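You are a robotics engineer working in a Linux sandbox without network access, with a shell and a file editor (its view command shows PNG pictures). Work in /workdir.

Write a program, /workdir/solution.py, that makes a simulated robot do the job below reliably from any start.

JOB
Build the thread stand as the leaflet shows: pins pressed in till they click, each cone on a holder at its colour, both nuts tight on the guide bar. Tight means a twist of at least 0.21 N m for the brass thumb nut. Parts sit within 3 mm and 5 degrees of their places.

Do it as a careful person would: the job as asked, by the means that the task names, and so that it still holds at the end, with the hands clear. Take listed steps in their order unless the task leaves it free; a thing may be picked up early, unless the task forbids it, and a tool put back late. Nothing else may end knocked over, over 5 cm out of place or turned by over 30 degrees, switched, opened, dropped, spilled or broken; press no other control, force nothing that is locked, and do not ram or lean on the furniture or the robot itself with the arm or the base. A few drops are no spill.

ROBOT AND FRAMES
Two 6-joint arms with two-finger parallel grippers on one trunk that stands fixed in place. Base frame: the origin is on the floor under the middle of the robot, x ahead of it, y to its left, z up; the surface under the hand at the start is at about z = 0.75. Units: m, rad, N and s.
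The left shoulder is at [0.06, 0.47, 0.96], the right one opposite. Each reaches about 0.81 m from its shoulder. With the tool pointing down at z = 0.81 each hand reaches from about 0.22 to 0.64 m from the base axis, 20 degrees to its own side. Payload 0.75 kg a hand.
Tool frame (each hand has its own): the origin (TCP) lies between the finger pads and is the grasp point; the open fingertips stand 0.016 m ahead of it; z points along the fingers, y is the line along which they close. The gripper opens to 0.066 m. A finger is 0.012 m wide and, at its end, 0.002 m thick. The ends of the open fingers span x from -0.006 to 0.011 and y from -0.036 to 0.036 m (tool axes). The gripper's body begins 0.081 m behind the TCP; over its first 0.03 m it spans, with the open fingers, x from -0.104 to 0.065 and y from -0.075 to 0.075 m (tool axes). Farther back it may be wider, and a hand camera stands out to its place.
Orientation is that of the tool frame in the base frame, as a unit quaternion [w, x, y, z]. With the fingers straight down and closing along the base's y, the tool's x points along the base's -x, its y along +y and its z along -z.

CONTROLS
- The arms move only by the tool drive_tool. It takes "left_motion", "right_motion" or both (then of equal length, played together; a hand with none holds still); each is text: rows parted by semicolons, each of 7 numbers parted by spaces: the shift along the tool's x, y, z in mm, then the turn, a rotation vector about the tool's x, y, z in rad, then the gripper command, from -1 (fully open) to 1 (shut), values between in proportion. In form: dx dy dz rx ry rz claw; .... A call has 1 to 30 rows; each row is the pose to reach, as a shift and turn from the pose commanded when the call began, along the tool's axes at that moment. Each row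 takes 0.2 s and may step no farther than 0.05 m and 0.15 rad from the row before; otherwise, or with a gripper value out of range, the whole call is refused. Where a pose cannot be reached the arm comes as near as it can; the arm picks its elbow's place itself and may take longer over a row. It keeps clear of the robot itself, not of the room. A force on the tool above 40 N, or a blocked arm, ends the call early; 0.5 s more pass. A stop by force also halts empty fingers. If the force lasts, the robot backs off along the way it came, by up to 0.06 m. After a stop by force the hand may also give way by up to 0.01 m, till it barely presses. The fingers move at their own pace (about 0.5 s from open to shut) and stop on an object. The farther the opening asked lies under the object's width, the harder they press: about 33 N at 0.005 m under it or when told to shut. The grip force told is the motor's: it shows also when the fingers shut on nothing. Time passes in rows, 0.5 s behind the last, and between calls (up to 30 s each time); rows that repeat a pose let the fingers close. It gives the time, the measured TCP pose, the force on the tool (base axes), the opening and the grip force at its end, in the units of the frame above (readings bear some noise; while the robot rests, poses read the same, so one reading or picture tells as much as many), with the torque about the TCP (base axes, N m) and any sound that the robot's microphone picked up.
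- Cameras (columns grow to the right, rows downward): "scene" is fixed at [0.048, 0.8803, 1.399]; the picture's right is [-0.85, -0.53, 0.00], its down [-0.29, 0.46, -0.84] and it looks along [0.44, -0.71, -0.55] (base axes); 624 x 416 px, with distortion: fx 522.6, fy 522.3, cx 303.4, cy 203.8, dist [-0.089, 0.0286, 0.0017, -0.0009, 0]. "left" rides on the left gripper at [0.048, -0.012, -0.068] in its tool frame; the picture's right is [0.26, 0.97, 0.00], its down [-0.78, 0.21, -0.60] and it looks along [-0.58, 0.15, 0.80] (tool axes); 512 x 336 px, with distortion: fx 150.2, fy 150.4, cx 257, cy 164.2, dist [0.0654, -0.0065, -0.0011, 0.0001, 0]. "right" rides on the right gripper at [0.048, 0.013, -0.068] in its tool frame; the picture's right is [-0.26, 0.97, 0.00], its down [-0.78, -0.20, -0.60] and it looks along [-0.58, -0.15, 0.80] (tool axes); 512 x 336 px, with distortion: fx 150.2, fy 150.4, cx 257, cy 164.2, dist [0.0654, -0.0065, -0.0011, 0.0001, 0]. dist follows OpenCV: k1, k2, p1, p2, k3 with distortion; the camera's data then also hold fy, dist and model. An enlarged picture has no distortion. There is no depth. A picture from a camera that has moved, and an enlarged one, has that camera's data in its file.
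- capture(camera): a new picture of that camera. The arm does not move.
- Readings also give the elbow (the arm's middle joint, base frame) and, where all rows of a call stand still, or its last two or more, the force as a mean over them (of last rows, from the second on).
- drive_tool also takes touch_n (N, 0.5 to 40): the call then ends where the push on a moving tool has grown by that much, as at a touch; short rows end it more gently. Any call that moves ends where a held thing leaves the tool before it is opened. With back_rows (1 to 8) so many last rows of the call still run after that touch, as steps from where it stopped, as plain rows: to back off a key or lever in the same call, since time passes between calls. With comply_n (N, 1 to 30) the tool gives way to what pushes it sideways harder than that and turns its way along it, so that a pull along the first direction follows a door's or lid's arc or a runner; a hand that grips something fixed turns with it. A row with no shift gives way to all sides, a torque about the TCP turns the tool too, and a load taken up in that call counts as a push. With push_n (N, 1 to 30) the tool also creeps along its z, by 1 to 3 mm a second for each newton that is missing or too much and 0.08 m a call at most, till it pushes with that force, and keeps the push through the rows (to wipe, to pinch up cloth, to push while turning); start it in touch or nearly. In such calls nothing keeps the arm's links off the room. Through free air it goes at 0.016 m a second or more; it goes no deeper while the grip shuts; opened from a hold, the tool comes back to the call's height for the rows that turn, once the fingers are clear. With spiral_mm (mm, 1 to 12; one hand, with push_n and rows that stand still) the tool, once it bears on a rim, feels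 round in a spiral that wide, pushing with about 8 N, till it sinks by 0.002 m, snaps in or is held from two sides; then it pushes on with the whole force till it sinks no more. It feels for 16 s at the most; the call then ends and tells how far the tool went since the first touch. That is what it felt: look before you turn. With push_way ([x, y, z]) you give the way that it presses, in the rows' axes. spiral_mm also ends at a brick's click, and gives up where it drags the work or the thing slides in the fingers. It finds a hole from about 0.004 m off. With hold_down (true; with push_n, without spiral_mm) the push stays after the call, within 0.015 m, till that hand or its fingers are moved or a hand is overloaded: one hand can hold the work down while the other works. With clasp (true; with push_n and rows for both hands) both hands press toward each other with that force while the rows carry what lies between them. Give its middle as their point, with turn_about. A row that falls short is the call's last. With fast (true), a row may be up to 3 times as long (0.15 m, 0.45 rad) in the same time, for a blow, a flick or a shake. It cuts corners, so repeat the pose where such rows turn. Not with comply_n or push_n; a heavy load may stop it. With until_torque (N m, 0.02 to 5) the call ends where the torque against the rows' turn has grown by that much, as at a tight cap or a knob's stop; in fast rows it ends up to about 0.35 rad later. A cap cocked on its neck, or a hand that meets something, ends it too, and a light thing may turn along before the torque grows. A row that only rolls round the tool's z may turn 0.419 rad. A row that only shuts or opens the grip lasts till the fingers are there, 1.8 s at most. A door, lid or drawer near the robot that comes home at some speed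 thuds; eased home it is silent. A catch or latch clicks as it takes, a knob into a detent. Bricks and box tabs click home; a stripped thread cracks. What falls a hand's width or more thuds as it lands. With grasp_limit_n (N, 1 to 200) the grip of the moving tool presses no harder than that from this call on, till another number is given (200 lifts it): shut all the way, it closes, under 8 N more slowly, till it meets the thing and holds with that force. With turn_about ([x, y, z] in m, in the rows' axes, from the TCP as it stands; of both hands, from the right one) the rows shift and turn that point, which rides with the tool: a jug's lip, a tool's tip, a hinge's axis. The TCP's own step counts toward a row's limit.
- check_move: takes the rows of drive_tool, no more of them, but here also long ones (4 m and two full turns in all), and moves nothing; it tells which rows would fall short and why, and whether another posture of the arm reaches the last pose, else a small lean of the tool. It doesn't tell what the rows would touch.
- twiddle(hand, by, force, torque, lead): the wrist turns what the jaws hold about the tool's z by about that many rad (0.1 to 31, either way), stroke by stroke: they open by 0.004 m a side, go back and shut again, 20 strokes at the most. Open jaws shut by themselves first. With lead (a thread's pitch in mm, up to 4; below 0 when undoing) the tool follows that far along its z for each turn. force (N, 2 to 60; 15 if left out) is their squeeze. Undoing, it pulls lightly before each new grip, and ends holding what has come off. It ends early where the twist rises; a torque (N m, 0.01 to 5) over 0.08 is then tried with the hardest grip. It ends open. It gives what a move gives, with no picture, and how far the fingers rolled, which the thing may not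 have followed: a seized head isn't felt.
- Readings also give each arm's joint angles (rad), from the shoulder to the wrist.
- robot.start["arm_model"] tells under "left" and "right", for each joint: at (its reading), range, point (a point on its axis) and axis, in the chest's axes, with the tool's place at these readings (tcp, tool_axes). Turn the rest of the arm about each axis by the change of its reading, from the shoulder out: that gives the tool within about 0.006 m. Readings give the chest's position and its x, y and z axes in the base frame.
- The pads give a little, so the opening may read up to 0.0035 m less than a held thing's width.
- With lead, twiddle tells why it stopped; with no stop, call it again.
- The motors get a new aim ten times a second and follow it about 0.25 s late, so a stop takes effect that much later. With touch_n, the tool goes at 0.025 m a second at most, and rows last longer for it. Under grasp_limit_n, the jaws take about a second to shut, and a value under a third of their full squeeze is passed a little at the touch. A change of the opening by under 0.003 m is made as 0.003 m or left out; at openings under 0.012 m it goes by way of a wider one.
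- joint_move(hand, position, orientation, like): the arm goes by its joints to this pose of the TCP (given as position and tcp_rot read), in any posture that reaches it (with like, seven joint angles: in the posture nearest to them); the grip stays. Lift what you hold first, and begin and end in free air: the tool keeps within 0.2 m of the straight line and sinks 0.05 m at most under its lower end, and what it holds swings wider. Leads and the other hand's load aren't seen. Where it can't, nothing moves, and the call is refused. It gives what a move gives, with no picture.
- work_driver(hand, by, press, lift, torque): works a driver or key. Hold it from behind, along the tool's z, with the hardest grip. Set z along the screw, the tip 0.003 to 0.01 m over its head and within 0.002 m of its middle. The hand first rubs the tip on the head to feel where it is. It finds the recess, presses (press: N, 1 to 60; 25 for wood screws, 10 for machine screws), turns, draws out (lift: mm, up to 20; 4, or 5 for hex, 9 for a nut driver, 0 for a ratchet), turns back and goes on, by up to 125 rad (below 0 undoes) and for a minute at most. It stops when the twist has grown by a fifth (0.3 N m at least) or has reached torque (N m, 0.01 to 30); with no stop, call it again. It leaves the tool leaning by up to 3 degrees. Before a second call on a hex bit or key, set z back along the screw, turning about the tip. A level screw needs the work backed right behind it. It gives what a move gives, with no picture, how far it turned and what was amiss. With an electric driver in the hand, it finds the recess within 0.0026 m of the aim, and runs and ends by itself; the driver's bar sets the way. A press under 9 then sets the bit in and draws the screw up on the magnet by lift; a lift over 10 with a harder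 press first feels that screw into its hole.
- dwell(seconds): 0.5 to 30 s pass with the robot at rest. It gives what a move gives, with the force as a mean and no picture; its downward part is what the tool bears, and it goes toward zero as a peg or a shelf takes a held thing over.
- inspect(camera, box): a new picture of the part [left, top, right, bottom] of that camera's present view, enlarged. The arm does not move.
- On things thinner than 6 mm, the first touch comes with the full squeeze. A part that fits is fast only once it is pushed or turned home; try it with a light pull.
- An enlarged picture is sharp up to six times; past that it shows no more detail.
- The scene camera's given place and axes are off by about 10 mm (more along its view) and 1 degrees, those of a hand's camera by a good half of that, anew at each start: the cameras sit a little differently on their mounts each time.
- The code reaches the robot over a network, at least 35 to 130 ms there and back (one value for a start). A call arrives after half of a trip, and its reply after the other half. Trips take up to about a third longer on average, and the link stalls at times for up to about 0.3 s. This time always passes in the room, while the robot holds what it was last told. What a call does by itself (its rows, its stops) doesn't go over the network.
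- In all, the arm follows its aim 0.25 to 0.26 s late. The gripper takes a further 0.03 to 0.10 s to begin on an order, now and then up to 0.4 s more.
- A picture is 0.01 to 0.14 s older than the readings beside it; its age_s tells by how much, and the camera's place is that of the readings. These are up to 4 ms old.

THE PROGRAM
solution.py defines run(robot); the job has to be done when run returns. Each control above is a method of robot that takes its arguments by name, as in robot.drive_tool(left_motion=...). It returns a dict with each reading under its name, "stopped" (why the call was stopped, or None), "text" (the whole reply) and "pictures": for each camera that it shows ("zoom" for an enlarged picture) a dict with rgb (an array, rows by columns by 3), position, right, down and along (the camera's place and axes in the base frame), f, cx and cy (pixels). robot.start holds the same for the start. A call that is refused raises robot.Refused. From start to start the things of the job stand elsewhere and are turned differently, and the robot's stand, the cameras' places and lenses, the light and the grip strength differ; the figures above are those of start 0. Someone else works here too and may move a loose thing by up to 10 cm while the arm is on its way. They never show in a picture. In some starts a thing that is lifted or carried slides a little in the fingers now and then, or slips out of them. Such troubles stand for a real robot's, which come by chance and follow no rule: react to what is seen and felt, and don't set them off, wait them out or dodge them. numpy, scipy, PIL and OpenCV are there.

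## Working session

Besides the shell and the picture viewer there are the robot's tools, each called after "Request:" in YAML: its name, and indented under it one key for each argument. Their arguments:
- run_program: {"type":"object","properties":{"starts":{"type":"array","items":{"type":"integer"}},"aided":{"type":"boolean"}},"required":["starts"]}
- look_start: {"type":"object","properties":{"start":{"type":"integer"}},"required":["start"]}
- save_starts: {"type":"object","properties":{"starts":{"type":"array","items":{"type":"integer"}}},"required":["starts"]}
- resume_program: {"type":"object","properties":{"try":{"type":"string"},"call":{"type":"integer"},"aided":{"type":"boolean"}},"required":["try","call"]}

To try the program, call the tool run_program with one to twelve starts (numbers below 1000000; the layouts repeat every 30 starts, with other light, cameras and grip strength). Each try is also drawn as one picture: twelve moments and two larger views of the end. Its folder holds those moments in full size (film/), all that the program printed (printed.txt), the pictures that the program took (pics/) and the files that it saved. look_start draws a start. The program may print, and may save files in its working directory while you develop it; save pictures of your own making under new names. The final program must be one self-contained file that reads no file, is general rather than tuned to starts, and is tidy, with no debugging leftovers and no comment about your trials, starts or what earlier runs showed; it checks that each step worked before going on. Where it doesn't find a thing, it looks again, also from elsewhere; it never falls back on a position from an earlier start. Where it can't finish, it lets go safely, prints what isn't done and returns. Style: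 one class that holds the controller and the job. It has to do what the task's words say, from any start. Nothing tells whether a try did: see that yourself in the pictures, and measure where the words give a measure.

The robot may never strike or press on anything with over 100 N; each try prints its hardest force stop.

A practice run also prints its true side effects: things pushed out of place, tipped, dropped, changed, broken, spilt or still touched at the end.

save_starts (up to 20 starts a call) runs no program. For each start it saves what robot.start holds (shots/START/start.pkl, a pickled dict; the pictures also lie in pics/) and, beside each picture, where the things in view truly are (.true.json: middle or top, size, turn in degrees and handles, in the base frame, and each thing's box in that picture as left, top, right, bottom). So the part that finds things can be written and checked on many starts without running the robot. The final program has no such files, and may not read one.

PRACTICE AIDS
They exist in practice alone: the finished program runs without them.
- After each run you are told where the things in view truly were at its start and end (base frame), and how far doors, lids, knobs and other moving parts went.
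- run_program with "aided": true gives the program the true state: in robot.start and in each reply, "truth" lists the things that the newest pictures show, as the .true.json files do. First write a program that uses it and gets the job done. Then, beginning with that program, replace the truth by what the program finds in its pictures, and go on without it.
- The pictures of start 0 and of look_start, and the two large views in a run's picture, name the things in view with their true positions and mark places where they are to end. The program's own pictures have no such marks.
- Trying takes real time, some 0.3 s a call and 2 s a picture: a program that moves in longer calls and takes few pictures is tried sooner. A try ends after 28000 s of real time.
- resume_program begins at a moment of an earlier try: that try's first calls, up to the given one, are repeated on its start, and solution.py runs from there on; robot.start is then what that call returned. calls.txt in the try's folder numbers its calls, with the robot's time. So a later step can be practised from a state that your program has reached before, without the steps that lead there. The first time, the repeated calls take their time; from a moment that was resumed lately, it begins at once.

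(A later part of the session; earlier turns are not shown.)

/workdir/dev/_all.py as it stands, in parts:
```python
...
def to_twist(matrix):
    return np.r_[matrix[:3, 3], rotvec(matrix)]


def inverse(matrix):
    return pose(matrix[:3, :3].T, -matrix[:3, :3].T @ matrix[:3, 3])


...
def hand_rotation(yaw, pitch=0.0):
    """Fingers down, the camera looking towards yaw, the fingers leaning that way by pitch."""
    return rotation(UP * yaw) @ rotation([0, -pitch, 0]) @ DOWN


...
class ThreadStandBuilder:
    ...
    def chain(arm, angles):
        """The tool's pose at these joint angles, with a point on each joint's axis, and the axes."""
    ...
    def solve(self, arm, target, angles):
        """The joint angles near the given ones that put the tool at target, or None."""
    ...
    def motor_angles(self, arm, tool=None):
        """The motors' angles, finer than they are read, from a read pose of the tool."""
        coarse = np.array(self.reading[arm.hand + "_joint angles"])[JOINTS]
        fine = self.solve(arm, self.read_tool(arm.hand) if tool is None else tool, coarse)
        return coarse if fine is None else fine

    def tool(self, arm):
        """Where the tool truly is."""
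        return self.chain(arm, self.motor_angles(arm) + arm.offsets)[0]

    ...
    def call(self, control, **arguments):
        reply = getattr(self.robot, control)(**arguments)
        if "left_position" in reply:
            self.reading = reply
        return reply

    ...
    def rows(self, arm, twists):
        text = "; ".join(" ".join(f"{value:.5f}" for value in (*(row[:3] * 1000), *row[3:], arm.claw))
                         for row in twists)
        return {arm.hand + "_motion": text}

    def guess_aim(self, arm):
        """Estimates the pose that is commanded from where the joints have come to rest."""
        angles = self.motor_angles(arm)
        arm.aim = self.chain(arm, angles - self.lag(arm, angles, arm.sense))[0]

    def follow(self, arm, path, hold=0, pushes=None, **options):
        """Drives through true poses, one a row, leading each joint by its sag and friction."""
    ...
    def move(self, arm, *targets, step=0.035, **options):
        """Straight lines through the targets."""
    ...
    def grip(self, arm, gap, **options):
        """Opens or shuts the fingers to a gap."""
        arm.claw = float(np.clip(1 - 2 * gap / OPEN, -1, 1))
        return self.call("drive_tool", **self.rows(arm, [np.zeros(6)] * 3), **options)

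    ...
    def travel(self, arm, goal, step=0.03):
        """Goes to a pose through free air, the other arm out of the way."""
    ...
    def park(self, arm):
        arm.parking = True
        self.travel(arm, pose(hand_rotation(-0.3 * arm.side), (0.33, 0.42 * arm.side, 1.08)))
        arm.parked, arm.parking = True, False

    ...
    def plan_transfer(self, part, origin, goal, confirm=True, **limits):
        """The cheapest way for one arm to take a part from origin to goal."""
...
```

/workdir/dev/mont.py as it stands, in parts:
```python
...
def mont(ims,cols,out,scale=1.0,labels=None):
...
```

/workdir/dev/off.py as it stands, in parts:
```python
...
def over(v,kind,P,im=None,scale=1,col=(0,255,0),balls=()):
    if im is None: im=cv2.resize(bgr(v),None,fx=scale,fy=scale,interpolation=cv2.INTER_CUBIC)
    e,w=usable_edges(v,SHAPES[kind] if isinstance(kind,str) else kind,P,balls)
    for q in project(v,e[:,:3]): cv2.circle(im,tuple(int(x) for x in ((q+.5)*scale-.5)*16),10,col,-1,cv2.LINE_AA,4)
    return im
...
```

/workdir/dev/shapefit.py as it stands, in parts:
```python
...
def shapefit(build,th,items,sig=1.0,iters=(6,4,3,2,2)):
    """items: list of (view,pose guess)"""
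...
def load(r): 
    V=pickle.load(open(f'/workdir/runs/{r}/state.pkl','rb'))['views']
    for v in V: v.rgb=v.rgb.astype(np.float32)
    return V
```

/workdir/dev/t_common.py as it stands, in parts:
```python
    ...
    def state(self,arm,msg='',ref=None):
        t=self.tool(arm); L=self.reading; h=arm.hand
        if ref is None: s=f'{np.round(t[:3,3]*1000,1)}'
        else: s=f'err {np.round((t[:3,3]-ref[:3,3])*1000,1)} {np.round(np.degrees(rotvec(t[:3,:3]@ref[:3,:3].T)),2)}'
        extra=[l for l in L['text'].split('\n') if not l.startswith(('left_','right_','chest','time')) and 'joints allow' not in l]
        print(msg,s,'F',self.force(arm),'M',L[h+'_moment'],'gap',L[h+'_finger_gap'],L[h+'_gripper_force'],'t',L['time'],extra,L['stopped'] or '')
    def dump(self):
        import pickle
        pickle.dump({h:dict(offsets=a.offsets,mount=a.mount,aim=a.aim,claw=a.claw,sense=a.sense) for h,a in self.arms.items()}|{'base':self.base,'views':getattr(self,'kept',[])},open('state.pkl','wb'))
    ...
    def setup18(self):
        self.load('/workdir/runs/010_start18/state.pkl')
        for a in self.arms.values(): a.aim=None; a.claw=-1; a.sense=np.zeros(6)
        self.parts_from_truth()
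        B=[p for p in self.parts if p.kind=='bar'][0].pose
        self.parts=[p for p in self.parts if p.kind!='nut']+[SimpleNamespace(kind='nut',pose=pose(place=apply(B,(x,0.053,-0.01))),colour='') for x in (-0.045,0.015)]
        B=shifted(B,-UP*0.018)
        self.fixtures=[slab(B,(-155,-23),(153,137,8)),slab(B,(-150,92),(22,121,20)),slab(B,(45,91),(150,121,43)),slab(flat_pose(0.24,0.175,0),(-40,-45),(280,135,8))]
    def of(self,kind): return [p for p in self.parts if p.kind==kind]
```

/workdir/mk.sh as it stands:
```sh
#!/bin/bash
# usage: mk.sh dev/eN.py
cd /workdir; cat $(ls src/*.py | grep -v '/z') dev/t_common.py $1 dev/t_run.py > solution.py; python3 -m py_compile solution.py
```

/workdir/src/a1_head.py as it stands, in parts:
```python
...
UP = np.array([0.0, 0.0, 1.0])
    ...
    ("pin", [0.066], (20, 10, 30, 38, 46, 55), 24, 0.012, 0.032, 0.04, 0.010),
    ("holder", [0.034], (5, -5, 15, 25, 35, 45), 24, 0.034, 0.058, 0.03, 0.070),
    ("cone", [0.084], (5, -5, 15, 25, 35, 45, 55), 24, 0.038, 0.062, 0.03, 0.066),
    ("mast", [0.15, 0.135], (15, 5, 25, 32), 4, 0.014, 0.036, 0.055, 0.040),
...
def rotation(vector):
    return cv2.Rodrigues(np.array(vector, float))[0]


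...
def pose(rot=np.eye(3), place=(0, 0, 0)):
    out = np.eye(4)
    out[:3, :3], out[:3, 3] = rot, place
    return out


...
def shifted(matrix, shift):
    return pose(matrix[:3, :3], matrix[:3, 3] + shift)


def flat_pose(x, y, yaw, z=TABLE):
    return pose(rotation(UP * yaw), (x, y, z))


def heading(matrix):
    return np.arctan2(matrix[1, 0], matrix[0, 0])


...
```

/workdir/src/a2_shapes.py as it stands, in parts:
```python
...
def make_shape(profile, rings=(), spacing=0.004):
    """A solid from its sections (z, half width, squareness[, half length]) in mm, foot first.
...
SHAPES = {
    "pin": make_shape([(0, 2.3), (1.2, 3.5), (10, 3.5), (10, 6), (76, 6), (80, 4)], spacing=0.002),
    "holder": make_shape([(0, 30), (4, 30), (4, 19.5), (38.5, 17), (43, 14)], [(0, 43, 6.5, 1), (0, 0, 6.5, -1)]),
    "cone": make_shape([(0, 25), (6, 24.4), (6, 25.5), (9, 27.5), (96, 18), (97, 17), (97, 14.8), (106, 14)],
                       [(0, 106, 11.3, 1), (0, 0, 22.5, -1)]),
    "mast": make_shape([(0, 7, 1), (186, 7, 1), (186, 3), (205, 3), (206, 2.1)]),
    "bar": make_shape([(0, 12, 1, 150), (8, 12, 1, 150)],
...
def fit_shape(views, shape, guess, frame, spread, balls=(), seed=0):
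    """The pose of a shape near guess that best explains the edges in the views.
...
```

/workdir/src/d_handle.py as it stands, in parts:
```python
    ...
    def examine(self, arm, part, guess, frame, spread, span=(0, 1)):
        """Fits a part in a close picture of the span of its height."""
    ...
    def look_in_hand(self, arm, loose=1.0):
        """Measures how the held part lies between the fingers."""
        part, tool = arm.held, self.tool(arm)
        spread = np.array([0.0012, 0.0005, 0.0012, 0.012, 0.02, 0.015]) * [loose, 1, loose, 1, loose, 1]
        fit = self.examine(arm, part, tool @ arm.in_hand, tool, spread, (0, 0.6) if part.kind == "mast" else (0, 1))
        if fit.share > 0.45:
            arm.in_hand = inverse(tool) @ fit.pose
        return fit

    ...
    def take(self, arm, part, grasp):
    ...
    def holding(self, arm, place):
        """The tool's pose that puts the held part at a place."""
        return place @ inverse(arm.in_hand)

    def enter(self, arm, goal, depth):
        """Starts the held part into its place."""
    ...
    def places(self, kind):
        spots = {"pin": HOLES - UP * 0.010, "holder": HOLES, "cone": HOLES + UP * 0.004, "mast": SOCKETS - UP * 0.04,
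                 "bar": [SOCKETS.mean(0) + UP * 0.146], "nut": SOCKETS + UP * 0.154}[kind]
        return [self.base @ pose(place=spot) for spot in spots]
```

View /workdir/v/a.png

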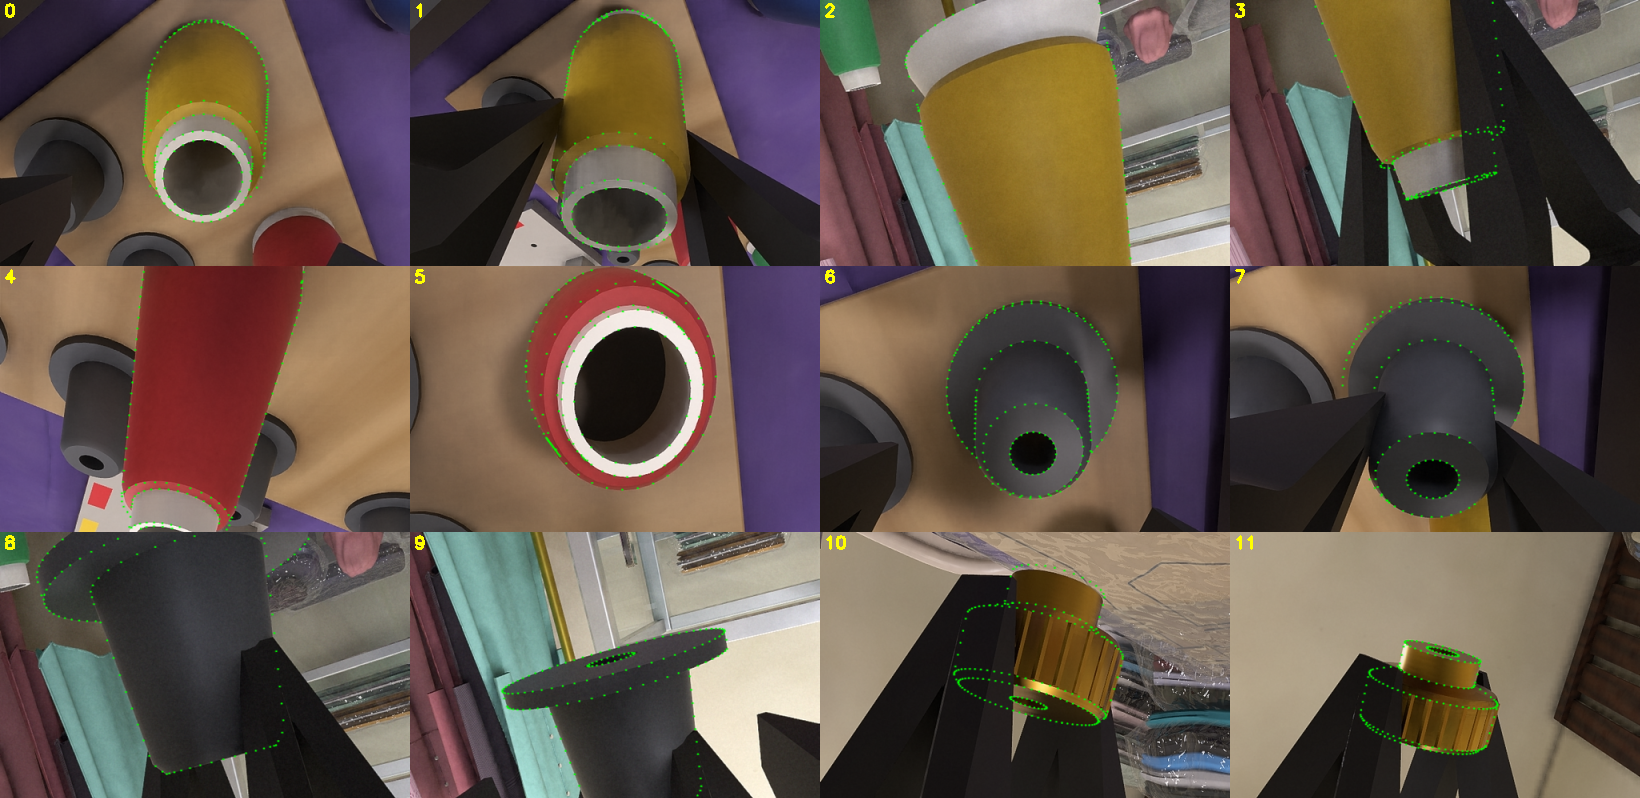

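```bash
cd /workdir; cat > dev/f4.py <<'E'
from shapefit import *
A=load('017_start18'); W=load('013_start18'); V=load('010_start18')
items=[(A[i],A[i].fit[5].pose) for i in (0,1)]+[(A[i],A[i].part) for i in (3,4)]+[(W[i],flat_pose(0.345,0.268,0,0.758)) for i in (16,17)]
def cone(t): return make_shape([(0,t[0]),(t[1],t[2]),(t[3],t[4]),(t[5],t[6]),(t[7],t[8]),(t[9],t[10]),(106,t[11])],[(0,106,t[12],1)])
sh,P=shapefit(cone,[27,9,24.5,11,27.3,22,27,95.5,18.5,96,15,13.9,11.3],items,1.0,(8,8,6,4,3,2,2))
items=[]
for i in (3,5,11,13):
    v=V[i]; G=pose(np.eye(3),v.tool[:3,3]-UP*0.066); items.append((v,fit_shape([v],SHAPES['pin'],G,v.tool,(.002,.0007,.002,.02,.06,0)).pose))
for v,p in ((V[1],(0.343,-0.305)),(V[9],(0.339,-0.349))): items.append((v,flat_pose(*p,0,0.76)))
def pin(t): return make_shape([(0,t[0]),(t[1],t[2]),(t[3],t[2]),(t[3],6),(t[4],6),(80,t[5])],spacing=0.002)
sh,P=shapefit(pin,[2.3,1.2,3.5,10,76,4],items)
items=[(A[i],A[i].fit[5].pose) for i in (5,)]+[(W[i],flat_pose(0.3235,-0.5005,np.radians(-96),0.758)) for i in (3,6)]
def mast(t): return make_shape([(0,7,1),(t[0],7,1),(t[0],t[1]),(t[2],t[1]),(206,t[3])])
sh,P=shapefit(mast,[186,3,205,2.1],items,1.0,(8,8,6,4,3,2))
mont([over(v,sh,p) for p,(v,_) in zip(P,items)],3,'/workdir/v/a.png')
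E
cd dev; python3 f4.py; cd ..; python3 - <<'E'
import re
s=open('src/a2_shapes.py').read()
i=s.index('    "holder": make_shape'); j=s.index('    "mast": make_shape')
s=s[:i]+'''    "holder": make_shape([(0, 30), (4, 30), (4, 19.8), (39.5, 16.6), (43, 14)], [(0, 43, 6.45, 1), (0, 0, 6.45, -1)]),
    "cone": make_shape([(0, 26.8), (9.5, 24.8), (11, 27.4), (22, 27.1), (95.6, 18.5), (96, 15), (106, 13.85)],
                       [(0, 106, 11.3, 1), (0, 0, 24, -1)]),
'''+s[j:]
s=re.sub(r'    "nut": make_shape.*\n','''    "nut": make_shape([(0, 8), (5.2, 8), (7.6, 13.7), (16.4, 13.7), (17.5, 12.7)],
                      [(0, 17.5, 3.3, 1), (0, 0, 3.3, -1)], 0.002),
''',s)
open('src/a2_shapes.py','w').write(s)
s=open('src/d_handle.py').read()
s=s.replace("spread = np.array([0.0012, 0.0005, 0.0012, 0.012, 0.02, 0.015]) * [loose, 1, loose, 1, loose, 1]","spread = np.array([0.0015, 0.0007, 0.0015, 0.02, 0.03, 0.02]) * [loose, 1, loose, 1, loose, 1]\n        if part.kind in ('holder', 'cone', 'nut'):\n            spread[3:] *= 2")
open('src/d_handle.py','w').write(s)
s=open('src/a1_head.py').read()
s=s.replace("24, 0.038, 0.062","24, 0.044, 0.062").replace("24, 0.034, 0.058","24, 0.034, 0.056")
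open('src/a1_head.py','w').write(s)
E
cat > dev/e10.py <<'E'

def main(s,R,Lf):
    s.setup18()
    def best(parts,goal,**k):
        plans=[(s.plan_transfer(p,p.pose,goal,confirm=False,**k),p) for p in parts]; print([round(p[0].cost,1) for p in plans])
        p=min(plans,key=lambda x:x[0].cost)[1]; return s.plan_transfer(p,p.pose,goal,**k),p
    left=s.of('pin')
    for n,goal in enumerate(s.places('pin')):
        pl,part=best(left,goal); arm=pl.arm; left=[p for p in left if p is not part]
        print('PIN',n,pl.cost,arm.hand)
        s.take(arm,part,pl.grasp)
        g=pose(rotation(UP*(heading(goal)+pl.spin)),goal[:3,3])
        s.enter(arm,g,0.010)
        T=s.holding(arm,g)
        s.move(arm,T,step=0.003)
        for F in (5,10,15,20,25):
            s.follow(arm,[T]*3,pushes=[F-2,F,F]); s.state(arm,f'push {F}',T)
            if 'click' in s.reading['text']: break
        s.look_in_hand(arm,2)
        s.move(arm,s.tool(arm)); s.grip(arm,0.032); arm.held=None; part.pose=g
        s.move(arm,shifted(s.tool(arm),UP*0.05))
        s.examine(arm,part,g,g,(.001,.001,.002,.02,.02,0))
E
./mk.sh dev/e10.py
```

```text
[26.66  8.61 24.06 11.3  27.23 20.88 27.17 95.95 18.53 95.7  14.83 13.74 11.26]
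[ 2.3   1.21  3.49 10.01 75.65  4.  ]
[185.51   3.1  204.15   2.2 ]
```

Request:
run_program:
  starts: [18]
  aided: true

```text
start 18: the program ran to its end; ended at 50 s after 54 calls; force stops 0; side effects: ts pin0 is still touched; picture: runs/018_start18/film.png
truly, at the start (base frame, m): thread stand base middle [0.391, -0.046, 0.778], turned -89.0 degrees; cone holder middle [0.24, 0.175, 0.779], turned -90.0 degrees; red thread cone middle [0.347, 0.267, 0.811], turned -46.0 degrees; cone holder middle [0.32, 0.175, 0.779], turned -90.0 degrees; yellow thread cone middle [0.24, 0.265, 0.811], turned -90.0 degrees; cone holder middle [0.4, 0.175, 0.779], turned -90.0 degrees; green thread cone middle [0.516, 0.321, 0.807], turned 74.0 degrees; cone holder middle [0.517, 0.168, 0.779], turned -2.0 degrees; blue thread cone middle [0.244, 0.367, 0.803], turned 16.0 degrees; square mast middle [0.323, -0.5, 0.861], turned -96.0 degrees; square mast middle [0.317, -0.563, 0.861], turned -96.0 degrees; thread guide bar middle [0.224, -0.425, 0.772], turned -96.0 degrees; spool pin middle [0.343, -0.305, 0.8], turned -96.0 degrees; spool pin middle [0.339, -0.349, 0.8], turned -96.0 degrees; spool pin middle [0.334, -0.394, 0.8], turned -96.0 degrees; spool pin middle [0.329, -0.439, 0.8], turned -96.0 degrees
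truly, at the end (base frame, m): thread stand base middle [0.391, -0.046, 0.778], turned -89.0 degrees; cone holder middle [0.24, 0.175, 0.779], turned -90.0 degrees; red thread cone middle [0.347, 0.267, 0.811], turned -46.0 degrees; cone holder middle [0.32, 0.175, 0.779], turned -90.0 degrees; yellow thread cone middle [0.24, 0.265, 0.811], turned -90.0 degrees; cone holder middle [0.4, 0.175, 0.779], turned -90.0 degrees; green thread cone middle [0.516, 0.321, 0.807], turned 74.0 degrees; cone holder middle [0.517, 0.168, 0.779], turned -2.0 degrees; blue thread cone middle [0.244, 0.367, 0.803], turned 16.0 degrees; square mast middle [0.323, -0.5, 0.861], turned -96.0 degrees; square mast middle [0.317, -0.563, 0.861], turned -96.0 degrees; thread guide bar middle [0.224, -0.425, 0.772], turned -96.0 degrees; spool pin middle [0.376, 0.06, 0.814], turned 16.0 degrees; spool pin middle [0.339, -0.349, 0.8], turned -96.0 degrees; spool pin middle [0.334, -0.394, 0.8], turned -96.0 degrees; spool pin middle [0.33, -0.439, 0.8], turned -96.0 degrees
.04, 0.03] gap 0.0106 33.0 t 38.2 [] 
   move err [-1.   0.1 -0.3] [ 0.09  0.13 -0.12] F [ 6.1  9.  -1.5] M [-0.16, 0.06, 0.05] gap 0.0106 32.8 t 39.0 [] 
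   move err [ 0.2 -0.  -0.1] [ 0.12 -0.26  0.08] F [ 1.6  2.8 -1.1] M [-0.11, 0.16, -0.02] gap 0.0106 32.9 t 39.8 [] 
   move err [1.8 2.4 6.6] [ 0.75 -0.73  0.31] F [-2.1 -2.3  9.2] M [-0.25, 0.06, 0.02] gap 0.0106 32.9 t 41.1 [] 
   #9 fit pin [378.3  63.6 767.1] ax [-0.2  0.6] yaw 120.8 sh 0.96 n 70 st 0.9 d [0.4 0.1 0.4] [0.5 0.4 1. ] moved [-0.6 -1.2  0.5]
   move err [-0.3 -0.4 -4.4] [-0.31  0.46 -0.47] F [ 1.1  0.9 -3.6] M [0.11, -0.1, -0.06] gap 0.0106 33.2 t 42.0 [] 
   #10 fit pin [375.2  60.1 772.1] ax [0.6 0.8] yaw 120.0 sh 0.96 n 67 st 0.6 d [0.4 0.1 0.4] [0.5 0.4 1. ] moved [ 0.2  0.5 -0. ]
   move err [-1.9 -0.6 -2.3] [-0.2   0.32  0.45] F [ 5.1  9.4 -2.5] M [-0.16, 0.08, 0.03] gap 0.0106 33.0 t 42.9 [] 
   move err [0.9 2.2 1.9] [ 0.32 -0.44 -0.07] F [ 1.5  3.9 -2.4] M [-0.1, 0.12, 0.02] gap 0.0106 32.9 t 43.6 [] 
   move err [-1.3 -1.7 -1.9] [-0.5   0.04  0.09] F [ 5.2  8.8 -2.6] M [0.15, -0.14, 0.02] gap 0.0106 33.2 t 44.4 [] 
   move err [-0.9  0.2  3. ] [ 0.16 -0.1  -0.02] F [-3.5 -6.2  8.8] M [-0.28, 0.14, 0.01] gap 0.0106 33.1 t 45.8 [] 
   #11 fit pin [375.4  61.2 762.6] ax [0.4 0.5] yaw 120.5 sh 0.95 n 67 st 0.9 d [0.4 0.1 0.5] [0.5 0.5 1. ] moved [-0.1 -0.7 -0.4]
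   move err [-0.3 -0.  -2.2] [-0.23  0.19  0.1 ] F [ 0.6  1.7 -4.2] M [0.13, -0.06, -0.06] gap 0.0106 33.3 t 47.0 [] 
   #12 fit pin [376.6  62.9 773.7] ax [-0.4 -1. ] yaw 120.6 sh 0.96 n 67 st 1.5 d [0.4 0.1 0.5] [0.5 0.4 1. ] moved [0.9 2.3 0.2]
   move err [ 0.3 -0.3 -2.1] [-0.07  0.17  0.19] F [-6.  -8.   1.6] M [0.12, -0.1, -0.04] gap 0.0106 33.0 t 47.9 [] 
   move err [1.4 2.2 6.8] [ 0.6  -0.64 -0.16] F [-0.3 -0.3  9.4] M [-0.21, 0.17, 0.03] gap 0.0106 33.2 t 49.3 [] 
   #13 fit pin [377.4  62.3 767. ] ax [0.5 1.2] yaw 120.3 sh 0.97 n 70 st 1.3 d [0.4 0.1 0.4] [0.5 0.4 1. ] moved [-1.  -2.1  0.2]
   move err [-2.3 -0.7 -1.8] [-0.12  0.38  0.39] F [ 0.3  0.4 -4.1] M [0.11, -0.13, 0.02] gap 0.0106 33.4 t 50.2 [] 
Traceback (most recent call last):
  File "solution.py", line 1083, in run
    try: main(s,s.arms['right'],s.arms['left'])
         ~~~~^^^^^^^^^^^^^^^^^^^^^^^^^^^^^^^^^^
  File "solution.py", line 1048, in main
    s.enter(arm,g,0.010)
    ~~~~~~~^^^^^^^^^^^^^
  File "solution.py", line 943, in enter
    raise Setback("no entry")
<run_path>.Setback: no entry

wall 61.90279006958008 cpu 2.098762059 sim 50.2
```

```bash
cd /workdir; cat > dev/pr.sh <<'E'
#!/bin/bash
# compact printed.txt
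sed -E 's/ M \[[^]]*\]//; s/ +/ /g; s/\[ /[/g; s/ \]/]/g; s/ \[\] *$//; s/ d \[.*\] moved/ mv/' $1/printed.txt | cut -c1-${2:-170}
E
chmod +x dev/pr.sh; dev/pr.sh runs/018_start18 | head -70
```

```text
[np.float64(0.5), np.float64(0.6), np.float64(0.7), np.float64(2.6)]
PIN 0 0.4526229451047044 right
 travel left [0.33 0.42 1.08] [-17. -0. 0.] err [-0.4 0. -1.5] [0.24 0.44 0.08] F [5.2 -1.4 2.6] gap 0.0659 0.1 t 3.6
 travel right [0.343 -0.305 0.882] [-60. 20. 0.] err [0.3 -1.5 0.5] [-0.11 -0.1 0.17] F [0.9 1.6 0.] gap 0.0319 0.1 t 7.6
 #0 fit pin [343.7 -305.4 760.7] ax [-0.3 -0.5] yaw -0.0 sh 0.85 n 104 st 0.9 mv [0.7 -0.4 0.7]
 move err [0.6 -2.2 -1.7] [-0.28 0.13 -0.12] F [-0.5 0.3 1.3] gap 0.0319 0.0 t 9.5
 move err [-0.9 -0.9 -1.2] [-0.41 0.04 -0.29] F [0. 1.1 -5.2] gap 0.0319 0.0 t 10.2
 move err [0.2 0.7 -0.2] [0.05 0.09 0.23] F [1.7 1.7 -3.4] gap 0.0319 0.1 t 11.0
 grip [343.7 -305.1 827.] F [-0.14 -0.08 -0.71] gap 0.0104 33.0 t 12.3
 move err [0.9 0.4 1.4] [-0.04 -0.22 0.11] F [1.3 1.6 -3.3] gap 0.0104 33.1 t 13.9
 #1 fit pin [345.3 -305.2 802.5] ax [0.1 0.] yaw 0.1 sh 0.95 n 67 st 1.0 mv [-0.1 -0.9 0.]
 travel right [0.376 0.061 0.846] [61. 20. 1.] err [-1.2 -0.2 -3.8] [0.07 0.26 0.05] F [1.2 0.4 1.8] gap 0.0104 33.7 t 21.6
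 #2 fit pin [373.3 59.8 775.6] ax [0.7 0.3] yaw 120.7 sh 0.99 n 70 st 1.2 mv [-1.5 -1.6 -0.6]
 move err [0.7 -0.9 -2.3] [-0.15 0.18 -0.26] F [1.3 1.6 1.7] gap 0.0104 33.1 t 22.5
 move err [-0.1 -0.7 -0.7] [-0.3 -0.33 -0.09] F [6.5 10.4 -2.7] gap 0.0104 32.9 t 23.2
 move err [-0.1 1.8 3.1] [0.24 -0.18 0.12] F [-1.5 -3.1 -1.8] gap 0.0104 33.0 t 24.0
 move err [0.3 0.6 3.4] [0.21 -0.04 0.09] F [-3.9 -4.1 6.9] gap 0.0104 33.1 t 25.8
 #3 fit pin [375.4 61.6 763.7] ax [1.1 0.7] yaw 120.8 sh 0.96 n 70 st 1.0 mv [-1.2 -0.8 0.3]
 move err [0.2 0.9 -1.3] [0.2 0.06 0.24] F [1.2 0.9 -3.] gap 0.0104 32.9 t 27.0
 #4 fit pin [375.3 61.9 774.9] ax [1.3 0.9] yaw 121.1 sh 0.94 n 68 st 0.2 mv [0.1 0. -0.]
 move err [0.5 -1.3 -2.1] [-0.36 0.39 0.13] F [6.4 9.9 -2.2] gap 0.0104 33.2 t 27.9
 move err [0.4 -0.7 -2.2] [-0.06 -0.09 0.] F [6.1 9.7 -2.2] gap 0.0104 33.3 t 28.6
 move err [0.4 0.6 1.9] [0.2 0.2 -0.22] F [4.5 5.8 -3.7] gap 0.0104 32.8 t 29.5
 move err [-0.7 0.8 3.6] [0.4 -0.37 -0.01] F [-1. -0.8 6.5] gap 0.0104 33.4 t 31.1
 #5 fit pin [375.5 61.6 763.8] ax [0.4 0.6] yaw 120.5 sh 0.96 n 70 st 0.9 mv [-0.6 -1.2 0.2]
 move err [-0.7 1.2 -1.6] [-0.22 -0.08 -0.09] F [0.4 1.3 -3.9] gap 0.0104 33.0 t 32.3
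 #6 fit pin [374.8 61.4 774.7] ax [0.8 1.2] yaw 120.4 sh 0.97 n 69 st 0.5 mv [-0.4 0.1 0.2]
 move err [-0.3 -1.3 -1.9] [0.03 0.26 0.35] F [6.1 9.9 -2.] gap 0.0104 32.6 t 33.2
 move err [2.2 -0.3 3.6] [0.1 -0.21 -0.14] F [-3.5 -4.9 -1.5] gap 0.0104 33.6 t 34.0
 move err [0.1 -0.8 -1.4] [0.08 0.22 -0.45] F [0.3 1.2 2.6] gap 0.0104 32.8 t 34.7
 move err [-0.6 0.9 3.6] [0.1 0.05 -0.04] F [-1.4 -2.9 7.3] gap 0.0106 32.9 t 36.1
 #7 fit pin [375.5 61.6 763.5] ax [0.4 0.8] yaw 120.7 sh 0.96 n 69 st 0.7 mv [-0.1 -1. -0.1]
 move err [-0.1 0.5 -0.8] [-0.17 -0.17 0.34] F [0.4 1. -4.6] gap 0.0106 33.4 t 37.4
 #8 fit pin [376.3 61.1 775.4] ax [0. 0.9] yaw 121.0 sh 0.97 n 70 st 0.3 mv [0.1 0.2 0.3]
 move err [-0.9 0.1 -0.2] [-0.05 0.2 -0.29] F [4.9 8.8 -2.4] gap 0.0106 33.0 t 38.2
 move err [-1. 0.1 -0.3] [0.09 0.13 -0.12] F [6.1 9. -1.5] gap 0.0106 32.8 t 39.0
 move err [0.2 -0. -0.1] [0.12 -0.26 0.08] F [1.6 2.8 -1.1] gap 0.0106 32.9 t 39.8
 move err [1.8 2.4 6.6] [0.75 -0.73 0.31] F [-2.1 -2.3 9.2] gap 0.0106 32.9 t 41.1
 #9 fit pin [378.3 63.6 767.1] ax [-0.2 0.6] yaw 120.8 sh 0.96 n 70 st 0.9 mv [-0.6 -1.2 0.5]
 move err [-0.3 -0.4 -4.4] [-0.31 0.46 -0.47] F [1.1 0.9 -3.6] gap 0.0106 33.2 t 42.0
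 #10 fit pin [375.2 60.1 772.1] ax [0.6 0.8] yaw 120.0 sh 0.96 n 67 st 0.6 mv [0.2 0.5 -0.]
 move err [-1.9 -0.6 -2.3] [-0.2 0.32 0.45] F [5.1 9.4 -2.5] gap 0.0106 33.0 t 42.9
 move err [0.9 2.2 1.9] [0.32 -0.44 -0.07] F [1.5 3.9 -2.4] gap 0.0106 32.9 t 43.6
 move err [-1.3 -1.7 -1.9] [-0.5 0.04 0.09] F [5.2 8.8 -2.6] gap 0.0106 33.2 t 44.4
 move err [-0.9 0.2 3.] [0.16 -0.1 -0.02] F [-3.5 -6.2 8.8] gap 0.0106 33.1 t 45.8
 #11 fit pin [375.4 61.2 762.6] ax [0.4 0.5] yaw 120.5 sh 0.95 n 67 st 0.9 mv [-0.1 -0.7 -0.4]
 move err [-0.3 -0. -2.2] [-0.23 0.19 0.1] F [0.6 1.7 -4.2] gap 0.0106 33.3 t 47.0
 #12 fit pin [376.6 62.9 773.7] ax [-0.4 -1.] yaw 120.6 sh 0.96 n 67 st 1.5 mv [0.9 2.3 0.2]
 move err [0.3 -0.3 -2.1] [-0.07 0.17 0.19] F [-6. -8. 1.6] gap 0.0106 33.0 t 47.9
 move err [1.4 2.2 6.8] [0.6 -0.64 -0.16] F [-0.3 -0.3 9.4] gap 0.0106 33.2 t 49.3
 #13 fit pin [377.4 62.3 767.] ax [0.5 1.2] yaw 120.3 sh 0.97 n 70 st 1.3 mv [-1. -2.1 0.2]
 move err [-2.3 -0.7 -1.8] [-0.12 0.38 0.39] F [0.3 0.4 -4.1] gap 0.0106 33.4 t 50.2
Traceback (most recent call last):
 File "solution.py", line 1083, in run
 try: main(s,s.arms['right'],s.arms['left'])
 ~~~~^^^^^^^^^^^^^^^^^^^^^^^^^^^^^^^^^^
 File "solution.py", line 1048, in main
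 s.enter(arm,g,0.010)
 ~~~~~~~^^^^^^^^^^^^^
 File "solution.py", line 943, in enter
 raise Setback("no entry")
<run_path>.Setback: no entry

wall 61.90279006958008 cpu 2.098762059 sim 50.2
```

```bash
cd /workdir; python3 - <<'E'
s=open('src/a2_shapes.py').read()
s=s.replace("[(0, 26.8), (9.5, 24.8), (11, 27.4), (22, 27.1), (95.6, 18.5), (96, 15), (106, 13.85)]","[(0, 26.7), (9, 24.2), (11.3, 27.3), (21, 27.2), (95.8, 18.5), (95.8, 14.9), (106, 13.8)]")
s=s.replace("(76, 6), (80, 4)","(75.7, 6), (80, 4)").replace("(186, 7, 1), (186, 3), (205, 3), (206, 2.1)","(185.8, 7, 1), (185.8, 3), (204.5, 3), (206, 2.15)")
open('src/a2_shapes.py','w').write(s)
E
cat > dev/e11.py <<'E'

VERBOSE=()
def main(s,R,Lf):
    import pickle
    s.park(Lf); log=[]
    s.travel(R,pose(hand_rotation(np.radians(60),np.radians(20)),(0.33,0.03,0.95)))
    s.guess_aim(R); q=s.motor_angles(R); aim=s.solve(R,R.aim,q)
    def go(a,tag):
        T=s.chain(R,a)[0]; r=s.call('drive_tool',**s.rows(R,[to_twist(inverse(R.aim)@T)])); R.aim=T
        q=s.motor_angles(R); t,P,A=s.chain(R,q); J=np.c_[np.cross(A,t[:3,3]-P),A]
        log.append((tag,a.copy(),q,J@np.r_[r['right_ft_force'],r['right_moment']]))
    d=np.array([1,-1,1,1,-1,1])
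    aim=aim+d*0.03; go(aim,'big')
    for k in range(24): aim=aim+d*0.0005; go(aim,'fwd')
    for k in range(16): aim=aim-d*0.002; go(aim,'back')
    for k in range(12): aim=aim-d*0.001; go(aim,'back1')
    for k in range(6): go(aim,'still')
    for k in range(12): aim=aim-d*0.004; go(aim,'back4')
    pickle.dump(log,open('log.pkl','wb'))
E
./mk.sh dev/e11.py
```

```text
(no output)
```

Request:
run_program:
  starts: [18]

```text
start 18: the program ran to its end; ended at 61 s after 73 calls; force stops 0; side effects: none; picture: runs/019_start18/film.png
truly, at the start (base frame, m): thread stand base middle [0.391, -0.046, 0.778], turned -89.0 degrees; cone holder middle [0.24, 0.175, 0.779], turned -90.0 degrees; red thread cone middle [0.347, 0.267, 0.811], turned -46.0 degrees; cone holder middle [0.32, 0.175, 0.779], turned -90.0 degrees; yellow thread cone middle [0.24, 0.265, 0.811], turned -90.0 degrees; cone holder middle [0.4, 0.175, 0.779], turned -90.0 degrees; green thread cone middle [0.516, 0.321, 0.807], turned 74.0 degrees; cone holder middle [0.517, 0.168, 0.779], turned -2.0 degrees; blue thread cone middle [0.244, 0.367, 0.803], turned 16.0 degrees; square mast middle [0.323, -0.5, 0.861], turned -96.0 degrees; square mast middle [0.317, -0.563, 0.861], turned -96.0 degrees; thread guide bar middle [0.224, -0.425, 0.772], turned -96.0 degrees; spool pin middle [0.343, -0.305, 0.8], turned -96.0 degrees; spool pin middle [0.339, -0.349, 0.8], turned -96.0 degrees; spool pin middle [0.334, -0.394, 0.8], turned -96.0 degrees; spool pin middle [0.329, -0.439, 0.8], turned -96.0 degrees
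truly, at the end (base frame, m): thread stand base middle [0.391, -0.046, 0.778], turned -89.0 degrees; cone holder middle [0.24, 0.175, 0.779], turned -90.0 degrees; red thread cone middle [0.347, 0.267, 0.811], turned -46.0 degrees; cone holder middle [0.32, 0.175, 0.779], turned -90.0 degrees; yellow thread cone middle [0.24, 0.265, 0.811], turned -90.0 degrees; cone holder middle [0.4, 0.175, 0.779], turned -90.0 degrees; green thread cone middle [0.516, 0.321, 0.807], turned 74.0 degrees; cone holder middle [0.517, 0.168, 0.779], turned -2.0 degrees; blue thread cone middle [0.244, 0.367, 0.803], turned 16.0 degrees; square mast middle [0.323, -0.5, 0.861], turned -96.0 degrees; square mast middle [0.317, -0.563, 0.861], turned -96.0 degrees; thread guide bar middle [0.224, -0.425, 0.772], turned -96.0 degrees; spool pin middle [0.343, -0.305, 0.8], turned -96.0 degrees; spool pin middle [0.339, -0.349, 0.8], turned -96.0 degrees; spool pin middle [0.334, -0.394, 0.8], turned -96.0 degrees; spool pin middle [0.329, -0.439, 0.8], turned -96.0 degrees
wall 41.08285903930664 cpu 0.6497509 sim 60.6
```

```bash
cd /workdir; python3 - <<'E'
import pickle,numpy as np
np.set_printoptions(suppress=True,linewidth=200,formatter={'float':lambda x:f'{x:5.1f}'})
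L=pickle.load(open('runs/019_start18/log.pkl','rb'))
for t,a,q,f in L: print(t[:5].ljust(5),(q-L[0][2])*1000,((q-a)*1000),np.array2string(f,formatter={'float':lambda x:f'{x:.2f}'}))
E
```

```text
big   [  0.0   0.0   0.0   0.0   0.0   0.0] [ -0.0  35.8   7.6  -5.6   5.2   1.3] [-0.15 0.19 -2.27 -0.08 -1.80 -0.03]
fwd   [ -0.4  -0.1  -0.3   2.4   0.9   3.2] [ -0.9  36.2   6.8  -3.6   6.5   4.1] [0.39 0.07 -2.22 0.11 -1.72 -0.03]
fwd   [ -0.5  -0.5   0.1   2.5   0.9   3.1] [ -1.5  36.3   6.6  -4.1   7.1   3.5] [-0.37 0.10 -2.16 -0.10 -1.67 -0.01]
fwd   [  0.5  -1.2   0.6   4.0   0.0   3.5] [ -1.1  36.1   6.7  -3.1   6.7   3.4] [-0.35 0.78 -0.62 -0.07 -0.83 0.03]
fwd   [  1.2  -2.3   2.1   2.4  -2.0   4.8] [ -0.8  35.5   7.6  -5.1   5.1   4.1] [-0.06 1.28 -0.16 -0.01 -0.63 0.01]
fwd   [  1.2  -3.0   2.8   4.3  -3.2   4.1] [ -1.3  35.4   7.9  -3.7   4.5   3.0] [-0.20 1.03 -0.77 -0.08 -0.95 -0.01]
fwd   [  1.1  -3.7   3.7   4.4  -3.4   3.9] [ -2.0  35.1   8.3  -4.2   4.8   2.3] [-0.06 0.92 -0.64 -0.09 -0.81 -0.04]
fwd   [  2.0  -3.8   3.3   4.0  -2.8   5.0] [ -1.6  35.5   7.3  -5.1   5.9   2.8] [-0.01 0.55 -0.83 -0.03 -0.83 -0.03]
fwd   [  3.2  -3.5   2.0   3.5  -1.9   6.5] [ -0.8  36.4   5.5  -6.1   7.3   3.8] [0.28 0.32 -2.03 0.01 -1.66 -0.06]
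fwd   [  3.2  -3.5   1.7   3.5  -1.6   6.5] [ -1.3  36.8   4.8  -6.6   8.1   3.3] [-0.00 0.57 -1.96 0.02 -1.72 0.01]
fwd   [  3.8  -4.4   2.5   4.8  -2.8   8.4] [ -1.2  36.4   5.1  -5.8   7.4   4.7] [-0.65 0.14 -2.31 -0.19 -1.78 0.00]
fwd   [  5.2  -4.2   1.5   5.5  -0.4   9.5] [ -0.3  37.1   3.6  -5.6  10.3   5.3] [0.38 0.28 -1.86 0.07 -1.50 -0.03]
fwd   [  5.4  -4.5   1.3   5.4   0.1   9.7] [ -0.6  37.3   2.9  -6.2  11.3   5.0] [0.28 0.39 -1.67 0.05 -1.44 -0.03]
fwd   [  5.1  -6.7   5.3   6.2  -4.4   9.1] [ -1.4  35.6   6.4  -5.9   7.2   3.9] [-0.21 -0.18 -2.06 -0.07 -1.50 0.00]
fwd   [  6.3  -5.1   3.7   5.6  -4.4  10.5] [ -0.7  37.7   4.3  -6.9   7.8   4.8] [-0.15 0.46 -1.70 -0.12 -1.51 -0.06]
fwd   [  6.3  -7.1   7.4   6.3  -8.8  10.2] [ -1.2  36.2   7.5  -6.8   3.8   4.0] [-0.02 0.68 -1.62 -0.02 -1.50 -0.02]
fwd   [  8.1  -7.6   8.0   5.2  -9.1  14.2] [  0.1  36.2   7.5  -8.4   4.1   7.5] [-0.43 0.44 -1.75 -0.14 -1.52 -0.01]
fwd   [  8.7  -7.5   7.1   6.8  -9.4  14.1] [  0.1  36.8   6.1  -7.2   4.2   6.9] [-0.28 -0.43 -2.78 -0.13 -1.93 -0.03]
fwd   [  8.8  -7.8   7.1   6.8  -9.3  14.3] [ -0.2  37.1   5.7  -7.8   4.9   6.6] [-0.09 -0.07 -2.35 -0.07 -1.72 -0.01]
fwd   [  8.5  -8.2   7.3  10.5  -8.3  10.9] [ -1.0  37.1   5.4  -4.6   6.3   2.7] [-0.25 0.74 -1.60 -0.12 -1.50 -0.04]
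fwd   [  8.5  -8.3   6.9  10.5  -7.8  10.9] [ -1.5  37.5   4.5  -5.1   7.4   2.2] [-0.13 0.39 -1.47 -0.07 -1.29 -0.01]
fwd   [  9.5  -8.6   6.7   9.7  -7.5  14.0] [ -1.0  37.8   3.8  -6.4   8.2   4.8] [0.01 1.07 -0.82 -0.07 -0.97 -0.05]
fwd   [ 11.0  -9.3   8.4   9.7 -11.2  15.3] [ -0.1  37.5   4.9  -6.9   5.0   5.7] [-0.43 -0.39 -2.35 -0.12 -1.63 0.00]
fwd   [ 11.1  -9.6   8.4   9.6 -11.0  15.5] [ -0.4  37.7   4.5  -7.5   5.7   5.4] [-0.21 -0.38 -2.33 -0.08 -1.61 -0.03]
fwd   [ 12.7 -11.3  10.6  10.8 -12.6  16.7] [  0.7  36.5   6.1  -6.7   4.6   6.0] [-0.33 -0.34 -2.27 -0.14 -1.55 -0.03]
back  [ 13.7 -12.0  12.4  10.7 -16.7  19.3] [  3.6  33.9  10.0  -4.9  -1.6  10.7] [0.20 -0.14 -2.29 0.03 -1.62 -0.05]
back  [ 12.2 -11.5  12.2  15.0 -16.2  14.5] [  4.2  32.3  11.8   1.4  -3.0   7.8] [-0.43 -0.65 -2.57 -0.17 -1.68 -0.03]
back  [ 11.9 -12.2  13.9  13.4 -16.4  13.8] [  5.9  29.6  15.5   1.8  -5.2   9.1] [0.14 0.36 -0.97 0.06 -0.91 0.02]
back  [ 10.6 -12.3  13.7  13.7 -13.1  10.6] [  6.6  27.5  17.2   4.2  -3.9   7.9] [0.22 1.19 0.73 0.15 0.02 0.08]
back  [  7.7 -12.9  12.6  13.4 -10.1   6.1] [  5.7  24.9  18.2   5.8  -2.9   5.5] [0.24 1.57 1.72 0.06 0.65 0.00]
back  [  3.0 -11.3   8.9  13.4  -6.8   1.5] [  3.0  24.5  16.5   7.9  -1.6   2.9] [0.37 1.05 0.93 0.11 0.27 0.04]
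back  [  3.0 -11.9   8.8   2.8  -6.6   1.0] [  5.0  22.0  18.4  -0.8  -3.4   4.3] [0.06 0.47 0.78 0.02 0.39 -0.01]
back  [  3.3 -12.8  10.5   1.4  -8.9   1.7] [  7.3  19.0  22.1  -0.2  -7.8   7.0] [0.03 0.85 1.03 0.01 0.51 -0.01]
back  [ -1.8 -11.2   0.4   0.9   3.4  -3.0] [  4.2  18.6  14.0   1.4   2.6   4.3] [0.68 0.88 1.95 0.18 1.12 -0.01]
back  [ -3.7 -13.2   3.1   3.0  -0.1  -8.6] [  4.3  14.6  18.6   5.5  -2.9   0.8] [0.16 1.13 1.86 0.00 0.94 -0.03]
back  [ -6.1 -13.5   2.1   0.8   0.7 -10.2] [  3.9  12.3  19.7   5.3  -4.1   1.2] [-0.09 1.09 2.09 -0.06 1.14 0.03]
back  [ -7.7 -11.9  -0.8  -4.6   3.6 -14.3] [  4.2  11.9  18.8   1.9  -3.2  -1.0] [-0.05 0.57 1.57 0.02 0.96 0.01]
back  [ -9.0 -11.2 -10.9  -7.0  14.1 -10.1] [  5.0  10.6  10.6   1.5   5.3   5.2] [0.54 0.39 2.24 0.20 1.53 -0.00]
back  [-11.9 -10.1 -11.9  -6.0  14.3 -12.3] [  4.1   9.7  11.7   4.5   3.5   5.0] [0.17 -0.18 1.13 0.07 0.94 -0.00]
back  [-12.1 -10.4 -10.9 -13.9  13.2 -10.7] [  5.9   7.4  14.7  -1.5   0.4   8.6] [-0.02 0.19 1.33 0.07 0.94 0.08]
back  [-13.4  -9.5 -12.5 -15.3  14.9 -11.6] [  6.6   6.4  15.1  -0.9   0.1   9.8] [0.02 0.18 1.47 0.01 1.05 0.02]
back1 [-16.3  -9.4 -11.6 -13.7  14.1 -16.8] [  4.7   5.4  17.0   1.7  -1.7   5.5] [0.59 -0.12 0.75 0.16 0.70 -0.01]
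back1 [-16.5  -9.2 -11.6 -13.6  13.9 -17.0] [  5.5   4.6  17.9   2.8  -2.9   6.3] [0.27 -0.48 0.61 0.08 0.71 0.01]
back1 [-18.7  -8.2 -13.2 -14.6  15.6 -18.9] [  4.3   4.6  17.3   2.8  -2.2   5.5] [-0.16 -0.68 0.25 -0.04 0.52 0.03]
back1 [-19.9  -8.7 -11.9 -11.8  13.8 -22.8] [  4.1   3.1  19.7   6.6  -5.0   2.5] [0.09 -0.59 0.50 0.01 0.70 0.00]
back1 [-18.6  -0.9 -20.6 -21.8  27.3 -19.8] [  6.4   9.9  12.0  -2.4   7.5   6.5] [-0.72 1.09 2.66 -0.12 1.63 0.03]
back1 [-18.9   0.5 -21.9 -21.7  27.3 -20.2] [  7.1  10.3  11.6  -1.2   6.4   7.1] [-0.11 0.40 2.27 0.04 1.58 0.04]
back1 [-21.6   2.2 -23.4 -20.2  27.3 -25.1] [  5.4  11.0  11.2   1.2   5.4   3.2] [-0.10 0.29 2.07 -0.03 1.43 -0.00]
back1 [-23.6   1.9 -21.0 -19.4  25.1 -27.4] [  4.4   9.8  14.6   3.0   2.2   2.0] [0.26 0.50 2.07 0.11 1.38 0.03]
back1 [-23.9   2.2 -21.8 -19.3  25.6 -27.8] [  5.1   9.0  14.7   4.1   1.8   2.6] [0.31 1.16 2.43 0.13 1.43 0.01]
back1 [-26.1   4.2 -24.8 -20.3  27.6 -29.6] [  3.9  10.0  12.8   4.1   2.7   1.7] [-0.04 1.19 2.56 -0.06 1.54 -0.06]
back1 [-26.1   5.1 -26.5 -22.3  29.5 -28.9] [  4.9   9.9  12.1   3.2   3.7   3.4] [0.30 -0.10 0.53 -0.01 0.49 -0.06]
back1 [-26.8   5.3 -25.1 -22.0  27.9 -29.7] [  5.2   9.1  14.4   4.4   1.1   3.6] [0.37 0.89 2.44 0.09 1.58 -0.03]
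still [-27.0   5.5 -25.4 -21.9  28.0 -29.9] [  5.0   9.3  14.1   4.5   1.2   3.4] [0.47 0.43 1.95 0.11 1.37 -0.01]
still [-27.8   4.2 -23.0 -19.5  25.5 -32.6] [  4.2   8.0  16.5   7.0  -1.3   0.7] [0.25 0.78 1.86 0.08 1.10 0.02]
still [-27.5   6.3 -27.2 -20.5  30.6 -30.9] [  4.5  10.1  12.4   5.9   3.8   2.4] [0.09 0.71 1.90 0.01 1.15 -0.02]
still [-27.6   6.4 -27.5 -20.4  30.8 -31.1] [  4.4  10.2  12.1   6.0   3.9   2.2] [0.14 0.23 1.66 0.05 1.17 -0.01]
still [-27.8   6.6 -27.8 -20.4  30.9 -31.3] [  4.2  10.4  11.8   6.1   4.1   2.0] [0.36 0.43 1.72 0.10 1.13 -0.02]
still [-27.8   6.6 -27.8 -20.4  30.9 -31.3] [  4.2  10.4  11.8   6.1   4.1   2.0] [-0.56 0.33 1.61 -0.15 1.08 0.01]
back4 [-29.0  10.7 -29.9 -26.3  30.3 -33.2] [  7.0  10.5  13.6   4.1  -0.6   4.1] [0.22 0.69 2.43 0.11 1.59 0.02]
back4 [-35.3  10.2 -29.4 -30.5  31.7 -39.8] [  4.7   6.0  18.2   4.0  -3.1   1.5] [-0.16 0.74 1.99 0.01 1.23 0.05]
back4 [-39.1  18.1 -37.4 -40.3  42.6 -39.4] [  4.9   9.9  14.2  -1.9   3.8   5.9] [-0.34 0.49 2.10 -0.04 1.42 0.03]
back4 [-43.8  19.0 -37.2 -41.0  42.6 -41.0] [  4.2   6.8  18.4   1.4  -0.3   8.3] [-0.12 0.34 2.26 -0.00 1.62 -0.00]
back4 [-45.1  23.3 -40.2 -46.9  42.5 -43.1] [  6.9   7.1  19.4  -0.5  -4.3  10.2] [0.41 0.16 1.47 0.23 1.06 0.05]
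back4 [-49.8  23.6 -40.6 -51.8  44.0 -48.0] [  6.1   3.4  23.0  -1.3  -6.8   9.4] [0.09 -0.22 1.06 0.09 0.93 0.03]
back4 [-55.5  34.4 -54.3 -50.1  56.7 -57.9] [  4.5  10.2  13.3   4.3   1.9   3.4] [0.08 0.72 2.40 -0.00 1.60 -0.05]
back4 [-58.3  35.1 -55.3 -55.5  58.0 -61.7] [  5.7   6.9  16.3   2.9  -0.8   3.6] [0.47 0.52 1.53 0.27 0.98 0.04]
back4 [-64.5  36.4 -57.7 -55.7  60.0 -65.3] [  3.5   4.2  17.9   6.8  -2.8   4.1] [0.09 -0.68 0.40 0.04 0.67 -0.01]
back4 [-67.4  44.4 -60.7 -62.6  66.2 -67.6] [  4.6   8.2  18.9   3.8  -0.6   5.7] [0.11 0.96 2.70 0.16 1.73 0.03]
back4 [-71.4  48.4 -65.3 -67.7  67.6 -72.8] [  4.6   8.2  18.3   2.7  -3.2   4.5] [0.15 0.31 1.88 0.13 1.37 0.01]
back4 [-75.9  49.4 -67.0 -69.3  70.3 -80.3] [  4.1   5.2  20.6   5.1  -4.5   1.0] [0.49 0.45 1.41 0.30 0.93 0.07]
```

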